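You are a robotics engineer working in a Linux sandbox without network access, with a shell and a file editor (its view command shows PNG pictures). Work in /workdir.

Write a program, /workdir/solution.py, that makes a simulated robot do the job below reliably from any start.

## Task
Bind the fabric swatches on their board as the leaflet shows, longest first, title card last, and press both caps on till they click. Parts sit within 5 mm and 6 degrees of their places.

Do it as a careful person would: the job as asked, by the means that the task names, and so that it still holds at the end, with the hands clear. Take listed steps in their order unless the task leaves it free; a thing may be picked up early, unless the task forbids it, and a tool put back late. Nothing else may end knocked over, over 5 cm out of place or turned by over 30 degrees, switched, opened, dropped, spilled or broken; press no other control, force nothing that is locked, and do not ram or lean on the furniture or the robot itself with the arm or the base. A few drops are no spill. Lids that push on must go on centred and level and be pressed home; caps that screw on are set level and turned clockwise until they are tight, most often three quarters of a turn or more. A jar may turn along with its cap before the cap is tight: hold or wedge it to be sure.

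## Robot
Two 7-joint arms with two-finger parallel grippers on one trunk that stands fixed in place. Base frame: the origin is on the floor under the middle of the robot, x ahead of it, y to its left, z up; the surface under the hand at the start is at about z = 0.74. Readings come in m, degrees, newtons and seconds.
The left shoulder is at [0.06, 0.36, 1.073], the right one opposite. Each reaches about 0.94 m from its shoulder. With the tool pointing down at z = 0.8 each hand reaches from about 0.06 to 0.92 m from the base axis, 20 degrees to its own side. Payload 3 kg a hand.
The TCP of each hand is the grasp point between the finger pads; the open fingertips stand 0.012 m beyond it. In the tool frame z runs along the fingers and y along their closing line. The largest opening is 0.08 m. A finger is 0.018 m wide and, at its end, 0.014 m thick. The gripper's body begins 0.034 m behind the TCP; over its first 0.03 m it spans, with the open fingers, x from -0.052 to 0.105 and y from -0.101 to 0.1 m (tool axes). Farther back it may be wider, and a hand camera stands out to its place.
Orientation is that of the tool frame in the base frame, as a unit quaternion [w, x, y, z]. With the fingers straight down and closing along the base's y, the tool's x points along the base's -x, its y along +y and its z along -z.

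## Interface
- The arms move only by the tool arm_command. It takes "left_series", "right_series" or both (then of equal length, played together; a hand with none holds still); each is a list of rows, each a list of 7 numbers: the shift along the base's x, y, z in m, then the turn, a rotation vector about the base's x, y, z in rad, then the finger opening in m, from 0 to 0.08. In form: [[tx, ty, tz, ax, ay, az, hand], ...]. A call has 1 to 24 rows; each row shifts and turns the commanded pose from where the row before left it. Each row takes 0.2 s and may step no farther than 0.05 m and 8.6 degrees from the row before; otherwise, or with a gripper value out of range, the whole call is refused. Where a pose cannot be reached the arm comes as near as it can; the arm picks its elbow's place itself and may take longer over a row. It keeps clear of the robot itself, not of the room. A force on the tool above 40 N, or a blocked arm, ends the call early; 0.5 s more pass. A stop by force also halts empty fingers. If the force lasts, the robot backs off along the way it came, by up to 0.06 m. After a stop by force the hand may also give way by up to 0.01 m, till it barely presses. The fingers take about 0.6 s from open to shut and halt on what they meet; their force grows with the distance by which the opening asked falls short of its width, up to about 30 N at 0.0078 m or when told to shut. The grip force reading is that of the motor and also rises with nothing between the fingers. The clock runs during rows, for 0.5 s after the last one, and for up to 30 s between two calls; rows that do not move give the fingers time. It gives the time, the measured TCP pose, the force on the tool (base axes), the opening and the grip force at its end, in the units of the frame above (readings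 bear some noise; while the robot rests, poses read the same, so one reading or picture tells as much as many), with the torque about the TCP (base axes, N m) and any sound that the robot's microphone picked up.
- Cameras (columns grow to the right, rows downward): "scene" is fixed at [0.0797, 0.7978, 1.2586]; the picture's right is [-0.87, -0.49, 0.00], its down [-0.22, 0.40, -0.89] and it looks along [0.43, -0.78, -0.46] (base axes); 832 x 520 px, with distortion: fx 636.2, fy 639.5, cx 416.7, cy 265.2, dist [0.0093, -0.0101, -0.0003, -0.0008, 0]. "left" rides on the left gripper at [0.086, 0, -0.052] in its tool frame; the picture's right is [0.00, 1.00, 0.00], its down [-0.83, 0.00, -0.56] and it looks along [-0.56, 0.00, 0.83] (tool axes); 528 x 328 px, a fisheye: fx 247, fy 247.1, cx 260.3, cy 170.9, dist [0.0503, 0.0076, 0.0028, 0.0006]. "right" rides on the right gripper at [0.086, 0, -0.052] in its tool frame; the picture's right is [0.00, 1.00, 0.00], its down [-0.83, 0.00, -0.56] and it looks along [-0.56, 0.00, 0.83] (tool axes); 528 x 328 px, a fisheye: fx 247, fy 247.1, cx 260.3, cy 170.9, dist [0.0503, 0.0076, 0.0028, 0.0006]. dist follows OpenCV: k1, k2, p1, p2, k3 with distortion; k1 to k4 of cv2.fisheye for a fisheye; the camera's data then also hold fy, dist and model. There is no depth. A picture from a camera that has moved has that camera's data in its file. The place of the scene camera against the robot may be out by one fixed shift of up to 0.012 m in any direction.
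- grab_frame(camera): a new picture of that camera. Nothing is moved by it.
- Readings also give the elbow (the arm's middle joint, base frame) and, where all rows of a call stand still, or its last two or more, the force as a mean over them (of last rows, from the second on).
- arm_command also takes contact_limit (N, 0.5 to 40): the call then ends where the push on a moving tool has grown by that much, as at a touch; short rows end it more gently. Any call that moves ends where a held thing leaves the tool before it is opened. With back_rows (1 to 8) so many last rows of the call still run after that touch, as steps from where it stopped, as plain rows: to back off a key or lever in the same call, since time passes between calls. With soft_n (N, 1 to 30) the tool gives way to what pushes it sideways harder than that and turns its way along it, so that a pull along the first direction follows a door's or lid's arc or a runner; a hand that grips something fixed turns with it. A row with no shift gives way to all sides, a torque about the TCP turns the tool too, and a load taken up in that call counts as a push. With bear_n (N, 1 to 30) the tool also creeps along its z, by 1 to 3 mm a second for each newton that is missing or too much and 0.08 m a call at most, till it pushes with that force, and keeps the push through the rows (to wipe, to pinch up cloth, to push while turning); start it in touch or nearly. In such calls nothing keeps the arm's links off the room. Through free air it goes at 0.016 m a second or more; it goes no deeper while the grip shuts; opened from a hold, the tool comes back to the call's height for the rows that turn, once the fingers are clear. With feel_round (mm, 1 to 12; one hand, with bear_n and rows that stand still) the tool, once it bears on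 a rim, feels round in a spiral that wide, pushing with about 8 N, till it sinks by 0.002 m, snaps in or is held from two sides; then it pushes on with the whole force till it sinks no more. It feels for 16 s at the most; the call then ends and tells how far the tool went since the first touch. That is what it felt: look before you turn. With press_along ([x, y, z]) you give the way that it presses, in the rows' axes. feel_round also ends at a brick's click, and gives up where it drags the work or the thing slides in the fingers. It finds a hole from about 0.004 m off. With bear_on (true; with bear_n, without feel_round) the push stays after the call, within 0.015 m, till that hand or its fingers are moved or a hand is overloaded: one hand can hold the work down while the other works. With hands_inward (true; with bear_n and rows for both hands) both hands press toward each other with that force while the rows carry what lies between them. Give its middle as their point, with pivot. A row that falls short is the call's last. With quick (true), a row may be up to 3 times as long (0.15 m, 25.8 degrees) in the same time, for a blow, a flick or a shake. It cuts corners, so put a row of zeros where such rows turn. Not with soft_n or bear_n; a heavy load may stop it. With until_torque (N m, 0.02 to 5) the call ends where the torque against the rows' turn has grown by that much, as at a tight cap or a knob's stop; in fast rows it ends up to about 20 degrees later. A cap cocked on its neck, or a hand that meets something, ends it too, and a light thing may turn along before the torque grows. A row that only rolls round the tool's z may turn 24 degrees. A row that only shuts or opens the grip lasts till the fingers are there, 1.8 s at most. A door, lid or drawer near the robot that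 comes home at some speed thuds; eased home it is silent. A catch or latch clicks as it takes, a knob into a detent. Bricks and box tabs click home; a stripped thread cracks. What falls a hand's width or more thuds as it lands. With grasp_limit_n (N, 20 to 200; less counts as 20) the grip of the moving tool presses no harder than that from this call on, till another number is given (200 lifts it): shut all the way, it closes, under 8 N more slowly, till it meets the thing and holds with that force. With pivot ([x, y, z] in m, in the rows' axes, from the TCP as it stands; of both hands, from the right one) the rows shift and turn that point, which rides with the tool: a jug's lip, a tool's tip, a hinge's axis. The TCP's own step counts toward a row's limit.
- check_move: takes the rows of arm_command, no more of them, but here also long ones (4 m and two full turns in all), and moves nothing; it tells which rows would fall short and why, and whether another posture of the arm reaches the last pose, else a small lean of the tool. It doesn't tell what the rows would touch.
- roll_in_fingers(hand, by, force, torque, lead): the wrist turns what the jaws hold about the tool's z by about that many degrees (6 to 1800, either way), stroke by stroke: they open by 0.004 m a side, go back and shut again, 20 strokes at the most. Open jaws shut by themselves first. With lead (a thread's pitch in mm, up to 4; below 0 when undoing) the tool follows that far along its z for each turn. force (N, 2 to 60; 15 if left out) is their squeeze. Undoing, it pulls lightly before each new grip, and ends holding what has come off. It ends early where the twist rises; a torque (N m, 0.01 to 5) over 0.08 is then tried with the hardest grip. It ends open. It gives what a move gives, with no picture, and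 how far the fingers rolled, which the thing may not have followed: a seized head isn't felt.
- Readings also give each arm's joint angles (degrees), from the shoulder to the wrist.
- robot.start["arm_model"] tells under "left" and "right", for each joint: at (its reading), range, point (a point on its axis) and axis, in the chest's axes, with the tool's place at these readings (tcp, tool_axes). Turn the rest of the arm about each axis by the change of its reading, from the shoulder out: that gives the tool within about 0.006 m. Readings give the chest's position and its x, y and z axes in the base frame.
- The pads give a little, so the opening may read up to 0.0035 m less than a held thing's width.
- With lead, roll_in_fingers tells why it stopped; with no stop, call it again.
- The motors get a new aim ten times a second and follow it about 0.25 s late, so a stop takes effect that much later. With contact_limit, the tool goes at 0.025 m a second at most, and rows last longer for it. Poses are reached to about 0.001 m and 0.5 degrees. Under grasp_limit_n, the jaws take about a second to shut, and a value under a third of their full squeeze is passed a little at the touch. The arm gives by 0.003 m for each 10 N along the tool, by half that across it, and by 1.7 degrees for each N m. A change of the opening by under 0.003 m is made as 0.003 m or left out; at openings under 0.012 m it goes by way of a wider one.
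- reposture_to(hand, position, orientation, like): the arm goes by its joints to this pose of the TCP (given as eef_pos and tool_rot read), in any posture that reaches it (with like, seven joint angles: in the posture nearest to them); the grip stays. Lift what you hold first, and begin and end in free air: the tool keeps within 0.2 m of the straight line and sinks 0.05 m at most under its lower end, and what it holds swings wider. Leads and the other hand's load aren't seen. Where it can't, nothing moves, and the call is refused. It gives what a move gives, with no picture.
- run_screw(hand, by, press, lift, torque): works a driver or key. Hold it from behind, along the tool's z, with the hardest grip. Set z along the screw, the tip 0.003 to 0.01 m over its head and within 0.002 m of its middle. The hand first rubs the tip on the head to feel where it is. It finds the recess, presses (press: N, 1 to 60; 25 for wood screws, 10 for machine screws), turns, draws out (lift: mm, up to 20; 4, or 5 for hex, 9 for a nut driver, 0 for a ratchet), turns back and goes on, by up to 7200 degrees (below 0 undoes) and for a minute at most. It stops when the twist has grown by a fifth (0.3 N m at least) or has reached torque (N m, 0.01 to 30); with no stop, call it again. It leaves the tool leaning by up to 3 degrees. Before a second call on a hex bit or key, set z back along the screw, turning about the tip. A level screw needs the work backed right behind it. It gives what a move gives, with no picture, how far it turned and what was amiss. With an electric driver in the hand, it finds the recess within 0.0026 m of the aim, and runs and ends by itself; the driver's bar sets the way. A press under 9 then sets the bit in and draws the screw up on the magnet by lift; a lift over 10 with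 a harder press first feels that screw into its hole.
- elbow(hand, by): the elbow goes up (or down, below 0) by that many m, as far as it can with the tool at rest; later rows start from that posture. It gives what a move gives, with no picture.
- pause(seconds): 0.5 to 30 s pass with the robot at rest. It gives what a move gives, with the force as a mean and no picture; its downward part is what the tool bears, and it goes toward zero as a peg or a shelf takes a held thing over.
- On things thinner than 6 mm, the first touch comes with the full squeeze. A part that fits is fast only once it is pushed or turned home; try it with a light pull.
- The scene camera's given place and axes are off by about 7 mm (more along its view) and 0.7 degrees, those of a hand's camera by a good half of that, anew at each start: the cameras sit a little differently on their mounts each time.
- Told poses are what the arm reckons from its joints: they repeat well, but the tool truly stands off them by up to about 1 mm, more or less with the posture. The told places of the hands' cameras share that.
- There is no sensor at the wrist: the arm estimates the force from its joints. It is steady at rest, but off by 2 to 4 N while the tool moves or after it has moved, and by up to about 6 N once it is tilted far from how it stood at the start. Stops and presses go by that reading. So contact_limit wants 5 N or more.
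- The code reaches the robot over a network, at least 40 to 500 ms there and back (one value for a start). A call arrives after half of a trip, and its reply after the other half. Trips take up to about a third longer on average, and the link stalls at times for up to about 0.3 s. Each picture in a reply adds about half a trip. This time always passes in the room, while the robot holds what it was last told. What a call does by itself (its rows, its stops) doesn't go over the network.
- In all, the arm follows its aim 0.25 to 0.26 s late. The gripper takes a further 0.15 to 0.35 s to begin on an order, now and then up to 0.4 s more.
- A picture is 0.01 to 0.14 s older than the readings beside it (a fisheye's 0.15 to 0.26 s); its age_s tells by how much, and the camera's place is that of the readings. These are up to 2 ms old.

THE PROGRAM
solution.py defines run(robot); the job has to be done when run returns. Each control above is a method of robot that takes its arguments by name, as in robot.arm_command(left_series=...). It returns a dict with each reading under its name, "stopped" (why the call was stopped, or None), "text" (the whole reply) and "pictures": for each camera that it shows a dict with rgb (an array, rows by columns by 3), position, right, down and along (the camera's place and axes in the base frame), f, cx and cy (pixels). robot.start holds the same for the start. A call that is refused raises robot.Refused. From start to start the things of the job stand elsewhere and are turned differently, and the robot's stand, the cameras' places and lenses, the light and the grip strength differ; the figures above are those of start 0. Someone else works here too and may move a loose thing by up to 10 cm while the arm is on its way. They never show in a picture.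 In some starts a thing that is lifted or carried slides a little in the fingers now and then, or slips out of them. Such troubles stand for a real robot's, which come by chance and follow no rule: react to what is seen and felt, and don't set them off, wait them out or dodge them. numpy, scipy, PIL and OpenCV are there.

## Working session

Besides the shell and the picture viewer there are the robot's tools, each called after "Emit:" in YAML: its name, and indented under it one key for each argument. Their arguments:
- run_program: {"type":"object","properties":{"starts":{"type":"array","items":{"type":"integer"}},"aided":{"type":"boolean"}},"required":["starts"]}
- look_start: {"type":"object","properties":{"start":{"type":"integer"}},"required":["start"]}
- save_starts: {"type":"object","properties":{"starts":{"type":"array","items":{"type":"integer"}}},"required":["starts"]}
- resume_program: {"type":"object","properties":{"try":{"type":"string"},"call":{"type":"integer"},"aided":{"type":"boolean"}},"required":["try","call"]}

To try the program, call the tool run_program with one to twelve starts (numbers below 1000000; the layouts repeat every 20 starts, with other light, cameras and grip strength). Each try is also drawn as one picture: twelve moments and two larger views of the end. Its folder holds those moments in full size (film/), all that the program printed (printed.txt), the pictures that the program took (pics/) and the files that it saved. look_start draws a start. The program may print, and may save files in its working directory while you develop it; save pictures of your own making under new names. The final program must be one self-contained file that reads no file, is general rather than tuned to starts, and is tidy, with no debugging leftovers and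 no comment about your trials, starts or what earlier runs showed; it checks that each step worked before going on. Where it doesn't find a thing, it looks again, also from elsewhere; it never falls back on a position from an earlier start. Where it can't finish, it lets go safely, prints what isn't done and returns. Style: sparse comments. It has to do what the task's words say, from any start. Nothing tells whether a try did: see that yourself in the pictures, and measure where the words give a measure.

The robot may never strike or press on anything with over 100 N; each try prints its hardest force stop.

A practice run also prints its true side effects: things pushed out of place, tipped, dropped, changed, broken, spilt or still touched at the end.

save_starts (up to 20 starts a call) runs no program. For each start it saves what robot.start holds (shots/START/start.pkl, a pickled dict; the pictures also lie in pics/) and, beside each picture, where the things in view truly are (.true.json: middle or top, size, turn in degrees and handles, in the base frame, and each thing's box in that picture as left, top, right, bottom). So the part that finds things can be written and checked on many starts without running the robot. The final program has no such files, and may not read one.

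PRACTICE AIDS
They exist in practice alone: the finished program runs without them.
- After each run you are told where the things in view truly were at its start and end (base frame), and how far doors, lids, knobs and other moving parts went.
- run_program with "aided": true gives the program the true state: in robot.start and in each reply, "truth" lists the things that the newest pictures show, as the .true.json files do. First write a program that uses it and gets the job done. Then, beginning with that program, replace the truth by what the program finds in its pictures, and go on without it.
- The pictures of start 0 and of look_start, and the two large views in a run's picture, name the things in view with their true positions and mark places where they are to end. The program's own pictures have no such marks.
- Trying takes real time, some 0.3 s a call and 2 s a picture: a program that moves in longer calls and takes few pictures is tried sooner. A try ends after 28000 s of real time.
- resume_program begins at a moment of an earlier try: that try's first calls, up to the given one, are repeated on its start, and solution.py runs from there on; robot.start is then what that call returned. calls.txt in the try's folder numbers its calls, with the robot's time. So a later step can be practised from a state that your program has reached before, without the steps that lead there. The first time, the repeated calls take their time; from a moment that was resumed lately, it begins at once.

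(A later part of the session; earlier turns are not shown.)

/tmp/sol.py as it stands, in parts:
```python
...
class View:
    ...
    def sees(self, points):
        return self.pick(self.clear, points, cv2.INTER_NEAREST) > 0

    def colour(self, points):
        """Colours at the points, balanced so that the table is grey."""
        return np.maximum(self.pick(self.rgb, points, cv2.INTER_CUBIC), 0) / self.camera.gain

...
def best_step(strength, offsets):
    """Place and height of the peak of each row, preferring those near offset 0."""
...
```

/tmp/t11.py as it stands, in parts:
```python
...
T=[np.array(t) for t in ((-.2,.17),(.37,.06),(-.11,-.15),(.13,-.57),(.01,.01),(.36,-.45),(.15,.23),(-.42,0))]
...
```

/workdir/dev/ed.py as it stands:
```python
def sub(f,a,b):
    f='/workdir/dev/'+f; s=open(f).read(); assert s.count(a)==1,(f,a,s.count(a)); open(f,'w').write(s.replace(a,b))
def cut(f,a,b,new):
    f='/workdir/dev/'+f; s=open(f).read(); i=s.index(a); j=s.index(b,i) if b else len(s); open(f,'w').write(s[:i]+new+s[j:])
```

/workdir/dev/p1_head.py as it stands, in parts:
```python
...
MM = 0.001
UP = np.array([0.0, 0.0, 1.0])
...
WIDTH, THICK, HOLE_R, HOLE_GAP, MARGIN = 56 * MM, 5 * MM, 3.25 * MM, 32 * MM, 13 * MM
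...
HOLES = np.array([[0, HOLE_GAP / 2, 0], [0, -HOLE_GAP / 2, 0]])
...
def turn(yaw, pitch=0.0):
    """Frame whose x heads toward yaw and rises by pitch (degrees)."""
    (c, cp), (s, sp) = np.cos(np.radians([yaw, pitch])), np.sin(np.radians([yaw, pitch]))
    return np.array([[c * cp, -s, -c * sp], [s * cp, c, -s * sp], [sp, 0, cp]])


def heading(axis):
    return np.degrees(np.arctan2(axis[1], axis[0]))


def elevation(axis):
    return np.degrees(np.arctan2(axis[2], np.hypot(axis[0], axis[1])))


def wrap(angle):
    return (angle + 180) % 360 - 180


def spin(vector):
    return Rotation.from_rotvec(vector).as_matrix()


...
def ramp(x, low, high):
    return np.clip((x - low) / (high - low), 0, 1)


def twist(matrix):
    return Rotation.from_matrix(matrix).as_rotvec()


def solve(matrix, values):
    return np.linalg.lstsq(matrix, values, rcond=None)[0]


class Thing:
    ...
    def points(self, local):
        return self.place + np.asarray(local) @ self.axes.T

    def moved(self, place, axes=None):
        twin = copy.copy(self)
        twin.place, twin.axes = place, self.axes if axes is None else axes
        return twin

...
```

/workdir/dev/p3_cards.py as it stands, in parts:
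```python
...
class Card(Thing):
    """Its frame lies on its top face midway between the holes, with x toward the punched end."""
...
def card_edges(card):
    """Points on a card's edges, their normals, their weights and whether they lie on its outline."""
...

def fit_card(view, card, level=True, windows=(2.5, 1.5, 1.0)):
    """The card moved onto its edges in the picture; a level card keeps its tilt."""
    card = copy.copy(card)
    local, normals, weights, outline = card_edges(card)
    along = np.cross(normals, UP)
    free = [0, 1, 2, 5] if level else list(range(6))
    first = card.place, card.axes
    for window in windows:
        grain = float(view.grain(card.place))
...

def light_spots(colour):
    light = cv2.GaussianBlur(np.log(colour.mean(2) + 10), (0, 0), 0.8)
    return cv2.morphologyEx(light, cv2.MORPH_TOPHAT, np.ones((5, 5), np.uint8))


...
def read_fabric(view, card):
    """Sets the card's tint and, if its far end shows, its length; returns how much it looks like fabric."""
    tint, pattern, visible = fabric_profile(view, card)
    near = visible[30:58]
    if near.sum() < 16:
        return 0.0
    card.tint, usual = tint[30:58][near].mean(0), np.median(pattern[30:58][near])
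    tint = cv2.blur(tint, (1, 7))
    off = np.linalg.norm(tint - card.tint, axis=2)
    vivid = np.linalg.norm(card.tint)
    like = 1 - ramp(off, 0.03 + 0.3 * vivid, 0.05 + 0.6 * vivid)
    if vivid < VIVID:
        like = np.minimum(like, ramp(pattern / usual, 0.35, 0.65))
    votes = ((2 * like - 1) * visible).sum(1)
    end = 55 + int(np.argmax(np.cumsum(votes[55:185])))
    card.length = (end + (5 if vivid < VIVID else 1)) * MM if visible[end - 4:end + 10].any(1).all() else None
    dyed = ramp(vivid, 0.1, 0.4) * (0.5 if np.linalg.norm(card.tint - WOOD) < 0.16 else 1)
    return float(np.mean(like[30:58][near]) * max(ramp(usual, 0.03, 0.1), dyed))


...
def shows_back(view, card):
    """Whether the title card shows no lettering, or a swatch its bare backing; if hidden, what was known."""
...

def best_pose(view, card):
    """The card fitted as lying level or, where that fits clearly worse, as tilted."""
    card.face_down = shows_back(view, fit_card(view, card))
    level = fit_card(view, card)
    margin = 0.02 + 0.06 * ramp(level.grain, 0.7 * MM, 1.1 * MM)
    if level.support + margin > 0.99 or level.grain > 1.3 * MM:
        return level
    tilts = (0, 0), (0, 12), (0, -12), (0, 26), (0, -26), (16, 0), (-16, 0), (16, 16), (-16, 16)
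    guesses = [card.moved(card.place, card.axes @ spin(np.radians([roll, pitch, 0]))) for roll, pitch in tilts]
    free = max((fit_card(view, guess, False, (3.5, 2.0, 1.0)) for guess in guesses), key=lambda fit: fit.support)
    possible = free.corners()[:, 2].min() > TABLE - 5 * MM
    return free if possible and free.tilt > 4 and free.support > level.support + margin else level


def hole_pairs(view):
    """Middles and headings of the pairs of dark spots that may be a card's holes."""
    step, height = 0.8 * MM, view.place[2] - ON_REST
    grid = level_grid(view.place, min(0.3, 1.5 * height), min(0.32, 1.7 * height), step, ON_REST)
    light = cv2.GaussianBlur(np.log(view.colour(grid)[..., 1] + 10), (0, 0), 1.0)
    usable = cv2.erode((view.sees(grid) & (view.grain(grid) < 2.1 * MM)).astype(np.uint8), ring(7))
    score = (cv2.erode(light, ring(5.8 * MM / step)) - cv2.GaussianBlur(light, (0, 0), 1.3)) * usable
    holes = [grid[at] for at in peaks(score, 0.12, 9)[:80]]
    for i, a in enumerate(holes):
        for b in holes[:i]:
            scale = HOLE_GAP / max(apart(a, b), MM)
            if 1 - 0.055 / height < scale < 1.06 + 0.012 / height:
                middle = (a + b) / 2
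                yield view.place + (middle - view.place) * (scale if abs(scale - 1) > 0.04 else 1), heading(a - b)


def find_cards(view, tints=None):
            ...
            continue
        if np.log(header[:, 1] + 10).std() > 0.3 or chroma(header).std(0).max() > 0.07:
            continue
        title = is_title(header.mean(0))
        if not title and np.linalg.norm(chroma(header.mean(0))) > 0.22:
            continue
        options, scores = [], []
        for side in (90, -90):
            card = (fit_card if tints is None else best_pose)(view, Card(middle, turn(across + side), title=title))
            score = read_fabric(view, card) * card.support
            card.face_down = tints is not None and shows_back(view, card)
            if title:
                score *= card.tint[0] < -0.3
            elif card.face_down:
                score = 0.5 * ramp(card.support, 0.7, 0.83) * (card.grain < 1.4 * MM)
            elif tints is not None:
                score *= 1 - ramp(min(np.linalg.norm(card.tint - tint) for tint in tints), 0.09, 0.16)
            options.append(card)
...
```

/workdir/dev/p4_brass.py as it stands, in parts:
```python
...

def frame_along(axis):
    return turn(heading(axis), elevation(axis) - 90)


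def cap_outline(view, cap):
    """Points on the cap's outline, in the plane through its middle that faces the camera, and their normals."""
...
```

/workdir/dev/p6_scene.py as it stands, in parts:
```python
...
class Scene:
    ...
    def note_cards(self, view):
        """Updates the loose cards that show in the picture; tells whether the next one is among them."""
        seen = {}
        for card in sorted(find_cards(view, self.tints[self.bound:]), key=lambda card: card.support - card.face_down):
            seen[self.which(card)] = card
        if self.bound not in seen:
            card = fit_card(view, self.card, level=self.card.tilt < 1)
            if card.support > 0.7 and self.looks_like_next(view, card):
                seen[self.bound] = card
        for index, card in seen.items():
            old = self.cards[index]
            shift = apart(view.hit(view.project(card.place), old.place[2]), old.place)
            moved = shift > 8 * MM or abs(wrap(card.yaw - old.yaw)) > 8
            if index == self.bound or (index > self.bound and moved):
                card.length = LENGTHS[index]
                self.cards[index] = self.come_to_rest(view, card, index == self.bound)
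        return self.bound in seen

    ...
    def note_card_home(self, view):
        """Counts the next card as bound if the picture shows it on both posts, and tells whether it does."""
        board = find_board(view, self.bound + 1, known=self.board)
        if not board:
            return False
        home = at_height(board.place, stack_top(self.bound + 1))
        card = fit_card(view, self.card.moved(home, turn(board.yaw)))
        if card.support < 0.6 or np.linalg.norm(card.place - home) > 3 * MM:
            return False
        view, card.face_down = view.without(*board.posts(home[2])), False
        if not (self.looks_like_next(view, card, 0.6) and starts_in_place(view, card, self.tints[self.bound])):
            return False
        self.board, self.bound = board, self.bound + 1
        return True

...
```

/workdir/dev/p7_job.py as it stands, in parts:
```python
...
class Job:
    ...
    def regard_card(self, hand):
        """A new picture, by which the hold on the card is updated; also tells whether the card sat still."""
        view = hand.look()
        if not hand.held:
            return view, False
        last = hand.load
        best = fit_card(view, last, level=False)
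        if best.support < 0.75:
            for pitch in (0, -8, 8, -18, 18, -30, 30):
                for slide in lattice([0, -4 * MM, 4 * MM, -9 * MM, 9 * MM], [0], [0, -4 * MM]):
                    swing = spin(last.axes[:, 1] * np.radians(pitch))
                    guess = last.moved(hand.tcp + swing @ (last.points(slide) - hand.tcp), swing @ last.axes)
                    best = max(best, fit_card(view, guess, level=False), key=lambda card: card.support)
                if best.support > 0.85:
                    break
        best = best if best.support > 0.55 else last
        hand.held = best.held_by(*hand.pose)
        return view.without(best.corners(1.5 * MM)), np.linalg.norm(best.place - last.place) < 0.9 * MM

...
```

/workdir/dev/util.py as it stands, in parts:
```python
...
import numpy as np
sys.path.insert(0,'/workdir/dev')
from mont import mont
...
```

```bash
cd /workdir/dev && cat > /tmp/e3.py <<'EOF'
import sys; sys.path.insert(0,'/workdir/dev')
from ed import *
cut('p3_cards.py','def fit_card(view','def light_spots','''def edge_misses(view, card, edges, half, grain):
    """For each edge point: how far off it shows, how clearly, whether it counts, and how a move of the card shifts it."""
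    local, normals, _, outline = edges
    offsets = np.linspace(-half, half, 21)
    spread = np.where(np.arange(len(local)) < 32, 0.3, 1.3)[:, None] * np.linspace(-1, 1, 3) * MM
    probes = (local[:, None, None] + offsets[None, :, None, None] * normals[:, None, None]
              + spread[:, None, :, None] * np.cross(normals, UP)[:, None, None])
    step = 0.6 * grain * normals[:, None, None]
    ahead, behind = (view.colour(card.points(probes + s * step)).mean(2) for s in (1, -1))
    bright = np.maximum(ahead, behind).max((1, 2))[:, None] + 15
    shift, strength = best_step(np.linalg.norm(ahead - behind, axis=2) / bright, offsets)

    eye = (view.place - card.place) @ card.axes - local
    facing = np.sum(eye * normals, 1)
    flank_shows = outline & (facing * THICK > 0.5 * MM * eye[:, 2])
    usable = view.sees(card.points(probes[:, ::10, 1])).all(1) & ~flank_shows
    # An edge point fixes the card only across the plane through the edge and the camera.
    across = normals - np.outer(facing / eye[:, 2], UP)
    return shift, strength, usable, np.hstack([across, np.cross(local, across)])


def fit_card(views, card, keep_tilt=True, windows=(2.5, 1.5, 1.0)):
    """The card moved onto its edges in the pictures."""
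    card, edges, first = copy.copy(card), card_edges(card), card
    weights = np.tile(edges[2], len(views))
    free = [0, 1, 2, 5] if keep_tilt else list(range(6))
    for window in windows:
        grain = float(np.mean([view.grain(card.place) for view in views]))
        half = max(window * MM, 2 * grain)
        misses = [edge_misses(view, card, edges, half, grain) for view in views]
        shift, strength, usable, jacobian = map(np.concatenate, zip(*misses))
        weight, jacobian = weights * usable * ramp(strength, 0.03, 0.12), jacobian[:, free]
        drift = np.r_[(card.place - first.place) @ card.axes, twist(first.axes.T @ card.axes)][free]
        prior = np.diag(0.3 * grain / np.array([0.01, 0.01, 0.01, 0.1, 0.2, 0.2])[free])
        move, miss = np.zeros(6), shift
        for scale in np.geomspace(half, 0.5 * grain, 6):
            w = weight / np.sqrt(1 + (miss / scale) ** 2)
            move[free] = solve(np.vstack([jacobian * w[:, None], prior]), np.r_[shift * w, -prior @ drift])
            miss = shift - jacobian @ move[free]
        card.place, card.axes = card.points(move[:3]), card.axes @ spin(move[3:])
    good = (strength > 0.05) & (abs(miss) < max(0.45 * MM, 0.9 * grain))
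    card.support = float(np.sum(good * usable * weights) / max(np.sum(usable * weights), 35 * len(views)))
    card.grain = grain
    return card


''')
sub('p3_cards.py','ramp(pattern / usual, 0.35, 0.65)','ramp(pattern / max(usual, 1e-3), 0.35, 0.65)')
sub('p3_cards.py','''    card.face_down = shows_back(view, fit_card(view, card))
    level = fit_card(view, card)
''','''    card.face_down = shows_back(view, fit_card([view], card))
    level = fit_card([view], card)
''')
sub('p3_cards.py','''    free = max((fit_card(view, guess, False, (3.5, 2.0, 1.0)) for guess in guesses), key=lambda fit: fit.support)
''','''    free = best_free_fit([view], guesses)
''')
sub('p3_cards.py','''def best_pose(view, card):''','''def best_free_fit(views, guesses):
    return max((fit_card(views, guess, False, (3.5, 2.0, 1.0)) for guess in guesses), key=lambda fit: fit.support)


def best_pose(view, card):''')
sub('p3_cards.py','''def hole_pairs(view):''','''def triangulate(views, cards):
    """The pose of a card that each of the pictures shows as one of these."""
    holes = []
    for hole in HOLES:
        across = [frame_along(card.points(hole) - view.place).T[:2] for view, card in zip(views, cards)]
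        holes.append(solve(np.vstack(across), np.concatenate([a @ view.place for a, view in zip(across, views)])))
    left = holes[0] - holes[1]
    axes = turn(heading(left) - 90) @ spin([np.radians(elevation(left)), 0, 0])
    return best_free_fit(views, [cards[0].moved(np.mean(holes, 0), axes @ spin([0, pitch, 0]))
                                 for pitch in np.radians([0, 12, -12, 26, -26, 40, -40])])


def hole_pairs(view):''')
sub('p3_cards.py','''            card = (fit_card if tints is None else best_pose)(view, Card(middle, turn(across + side), title=title))
''','''            card = Card(middle, turn(across + side), title=title)
            card = fit_card([view], card) if tints is None else best_pose(view, card)
''')
sub('p4_brass.py','''def frame_along(axis):
    return turn(heading(axis), elevation(axis) - 90)


''','')
sub('p1_head.py','''def wrap(angle):''','''def frame_along(axis):
    return turn(heading(axis), elevation(axis) - 90)


def wrap(angle):''')
sub('p6_scene.py',"card = fit_card(view, self.card, level=self.card.tilt < 1)","card = fit_card([view], self.card, keep_tilt=self.card.tilt < 1)")
sub('p6_scene.py',"card = fit_card(view, self.card.moved(home","card = fit_card([view], self.card.moved(home")
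sub('p7_job.py',"best = fit_card(view, last, level=False)","best = fit_card([view], last, keep_tilt=False)")
sub('p7_job.py',"fit_card(view, guess, level=False)","fit_card([view], guess, keep_tilt=False)")
EOF
python /tmp/e3.py; grep -n "fit_card" p*.py | cut -c1-140; rm -rf /tmp/__pycache__; python /tmp/t11.py > /tmp/new11.txt; tail -n1 /tmp/cmp_dev.txt | cmp - /tmp/new11.txt && echo same; sed -n '/^def lv/,/^def /p' util.py
```

```text
p3_cards.py:59:def fit_card(views, card, keep_tilt=True, windows=(2.5, 1.5, 1.0)):
p3_cards.py:156:    return max((fit_card(views, guess, False, (3.5, 2.0, 1.0)) for guess in guesses), key=lambda fit: fit.support)
p3_cards.py:161:    card.face_down = shows_back(view, fit_card([view], card))
p3_cards.py:162:    level = fit_card([view], card)
p3_cards.py:218:            card = fit_card([view], card) if tints is None else best_pose(view, card)
p6_scene.py:90:            card = fit_card([view], self.card, keep_tilt=self.card.tilt < 1)
p6_scene.py:123:        card = fit_card([view], self.card.moved(home, turn(board.yaw)))
p7_job.py:339:        best = fit_card([view], last, keep_tilt=False)
p7_job.py:345:                    best = max(best, fit_card([view], guess, keep_tilt=False), key=lambda card: card.support)
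same
def lv(f):
    d=pickle.load(open(f,'rb')); c=Camera(); c.error=d['error']
    c.gain=d['gain'] if 'gain' in d else (np.exp(np.median(d['casts'],0)).astype(np.float32) if d['casts'] else np.ones(3,np.float32))
    v=loadview(f,c); v.data=d; return v
def zoom(v,centre,pts=(),half=40,k=6,gamma=0.7):
```

```bash
cd /workdir; ls; ls dev keep keep/v8; wc -l dev/p*.py; cat dev/mk.sh; diff -r keep/v8 dev | grep -v '^Only' | head -200
```

```text
dev
keep
pics
runs
shots
solution.py
start0
dev:
base.py
dbg.py
ed.py
gap.py
geo.py
giveup.py
inject.py
mk.sh
mont.py
p1_head.py
p2_view.py
p3_cards.py
p4_brass.py
p5_hand.py
p6_scene.py
p7_job.py
rep.py
util.py
x1.py
x2.py
x3.py
x4.py
x5.py
x6.py
x_flip.py
x_reach.py

keep:
v1
v2
v3
v4
v5
v6
v7
v8

keep/v8:
p1_head.py
p2_view.py
p3_cards.py
p4_brass.py
p5_hand.py
p6_scene.py
p7_job.py
solution_clean.py
  135 dev/p1_head.py
  174 dev/p2_view.py
  234 dev/p3_cards.py
  231 dev/p4_brass.py
  250 dev/p5_hand.py
  197 dev/p6_scene.py
  640 dev/p7_job.py
 1861 total
#!/bin/bash
# mk.sh extra files...: builds solution.py from the parts plus extras
cd /workdir/dev; cat p[0-9]_*.py "$@" > ../solution.py
diff -r keep/v8/p1_head.py dev/p1_head.py
48a49,52
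> def frame_along(axis):
>     return turn(heading(axis), elevation(axis) - 90)
> 
> 
diff -r keep/v8/p3_cards.py dev/p3_cards.py
38,44c38,63
< def fit_card(view, card, level=True, windows=(2.5, 1.5, 1.0)):
<     """The card moved onto its edges in the picture; a level card keeps its tilt."""
<     card = copy.copy(card)
<     local, normals, weights, outline = card_edges(card)
<     along = np.cross(normals, UP)
<     free = [0, 1, 2, 5] if level else list(range(6))
<     first = card.place, card.axes
---
> def edge_misses(view, card, edges, half, grain):
>     """For each edge point: how far off it shows, how clearly, whether it counts, and how a move of the card shifts it."""
>     local, normals, _, outline = edges
>     offsets = np.linspace(-half, half, 21)
>     spread = np.where(np.arange(len(local)) < 32, 0.3, 1.3)[:, None] * np.linspace(-1, 1, 3) * MM
>     probes = (local[:, None, None] + offsets[None, :, None, None] * normals[:, None, None]
>               + spread[:, None, :, None] * np.cross(normals, UP)[:, None, None])
>     step = 0.6 * grain * normals[:, None, None]
>     ahead, behind = (view.colour(card.points(probes + s * step)).mean(2) for s in (1, -1))
>     bright = np.maximum(ahead, behind).max((1, 2))[:, None] + 15
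>     shift, strength = best_step(np.linalg.norm(ahead - behind, axis=2) / bright, offsets)
> 
>     eye = (view.place - card.place) @ card.axes - local
>     facing = np.sum(eye * normals, 1)
>     flank_shows = outline & (facing * THICK > 0.5 * MM * eye[:, 2])
>     usable = view.sees(card.points(probes[:, ::10, 1])).all(1) & ~flank_shows
>     # An edge point fixes the card only across the plane through the edge and the camera.
>     across = normals - np.outer(facing / eye[:, 2], UP)
>     return shift, strength, usable, np.hstack([across, np.cross(local, across)])
> 
> 
> def fit_card(views, card, keep_tilt=True, windows=(2.5, 1.5, 1.0)):
>     """The card moved onto its edges in the pictures."""
>     card, edges, first = copy.copy(card), card_edges(card), card
>     weights = np.tile(edges[2], len(views))
>     free = [0, 1, 2, 5] if keep_tilt else list(range(6))
46c65
<         grain = float(view.grain(card.place))
---
>         grain = float(np.mean([view.grain(card.place) for view in views]))
48,65c67,70
<         offsets = np.linspace(-half, half, 21)
<         spread = np.where(np.arange(len(local)) < 32, 0.3, 1.3)[:, None] * np.linspace(-1, 1, 3) * MM
<         probes = (local[:, None, None] + offsets[None, :, None, None] * normals[:, None, None]
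<                   + spread[:, None, :, None] * along[:, None, None])
<         step = 0.6 * grain * normals[:, None, None]
<         ahead, behind = (view.colour(card.points(probes + s * step)).mean(2) for s in (1, -1))
<         bright = np.maximum(ahead, behind).max((1, 2))[:, None] + 15
<         shift, strength = best_step(np.linalg.norm(ahead - behind, axis=2) / bright, offsets)
< 
<         eye = (view.place - card.place) @ card.axes - local
<         facing = np.sum(eye * normals, 1)
<         flank_shows = outline & (facing * THICK > 0.5 * MM * eye[:, 2])
<         usable = view.sees(card.points(probes[:, ::10, 1])).all(1) & ~flank_shows
<         weight = weights * usable * ramp(strength, 0.03, 0.12)
<         # An edge point fixes the card only across the plane through the edge and the camera.
<         across = normals - np.outer(facing / eye[:, 2], UP)
<         jacobian = np.hstack([across, np.cross(local, across)])[:, free]
<         drift = np.r_[(card.place - first[0]) @ card.axes, twist(first[1].T @ card.axes)][free]
---
>         misses = [edge_misses(view, card, edges, half, grain) for view in views]
>         shift, strength, usable, jacobian = map(np.concatenate, zip(*misses))
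>         weight, jacobian = weights * usable * ramp(strength, 0.03, 0.12), jacobian[:, free]
>         drift = np.r_[(card.place - first.place) @ card.axes, twist(first.axes.T @ card.axes)][free]
67c72
<         x, miss = np.zeros(len(free)), shift
---
>         move, miss = np.zeros(6), shift
70,73c75,76
<             x = solve(np.vstack([jacobian * w[:, None], prior]), np.r_[shift * w, -prior @ drift])
<             miss = shift - jacobian @ x
<         move = np.zeros(6)
<         move[free] = x
---
>             move[free] = solve(np.vstack([jacobian * w[:, None], prior]), np.r_[shift * w, -prior @ drift])
>             miss = shift - jacobian @ move[free]
76c79
<     card.support = float(np.sum(good * usable * weights) / max(np.sum(usable * weights), 35))
---
>     card.support = float(np.sum(good * usable * weights) / max(np.sum(usable * weights), 35 * len(views)))
111c114
<         like = np.minimum(like, ramp(pattern / usual, 0.35, 0.65))
---
>         like = np.minimum(like, ramp(pattern / max(usual, 1e-3), 0.35, 0.65))
151a155,158
> def best_free_fit(views, guesses):
>     return max((fit_card(views, guess, False, (3.5, 2.0, 1.0)) for guess in guesses), key=lambda fit: fit.support)
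> 
> 
154,155c161,162
<     card.face_down = shows_back(view, fit_card(view, card))
<     level = fit_card(view, card)
---
>     card.face_down = shows_back(view, fit_card([view], card))
>     level = fit_card([view], card)
161c168
<     free = max((fit_card(view, guess, False, (3.5, 2.0, 1.0)) for guess in guesses), key=lambda fit: fit.support)
---
>     free = best_free_fit([view], guesses)
165a173,184
> def triangulate(views, cards):
>     """The pose of a card that each of the pictures shows as one of these."""
>     holes = []
>     for hole in HOLES:
>         across = [frame_along(card.points(hole) - view.place).T[:2] for view, card in zip(views, cards)]
>         holes.append(solve(np.vstack(across), np.concatenate([a @ view.place for a, view in zip(across, views)])))
>     left = holes[0] - holes[1]
>     axes = turn(heading(left) - 90) @ spin([np.radians(elevation(left)), 0, 0])
>     return best_free_fit(views, [cards[0].moved(np.mean(holes, 0), axes @ spin([0, pitch, 0]))
>                                  for pitch in np.radians([0, 12, -12, 26, -26, 40, -40])])
> 
> 
198c217,218
<             card = (fit_card if tints is None else best_pose)(view, Card(middle, turn(across + side), title=title))
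---
>             card = Card(middle, turn(across + side), title=title)
>             card = fit_card([view], card) if tints is None else best_pose(view, card)
diff -r keep/v8/p4_brass.py dev/p4_brass.py
165,168d164
< def frame_along(axis):
<     return turn(heading(axis), elevation(axis) - 90)
< 
< 
diff -r keep/v8/p6_scene.py dev/p6_scene.py
90c90
<             card = fit_card(view, self.card, level=self.card.tilt < 1)
---
>             card = fit_card([view], self.card, keep_tilt=self.card.tilt < 1)
123c123
<         card = fit_card(view, self.card.moved(home, turn(board.yaw)))
---
>         card = fit_card([view], self.card.moved(home, turn(board.yaw)))
diff -r keep/v8/p7_job.py dev/p7_job.py
339c339
<         best = fit_card(view, last, level=False)
---
>         best = fit_card([view], last, keep_tilt=False)
345c345
<                     best = max(best, fit_card(view, guess, level=False), key=lambda card: card.support)
---
>                     best = max(best, fit_card([view], guess, keep_tilt=False), key=lambda card: card.support)
```

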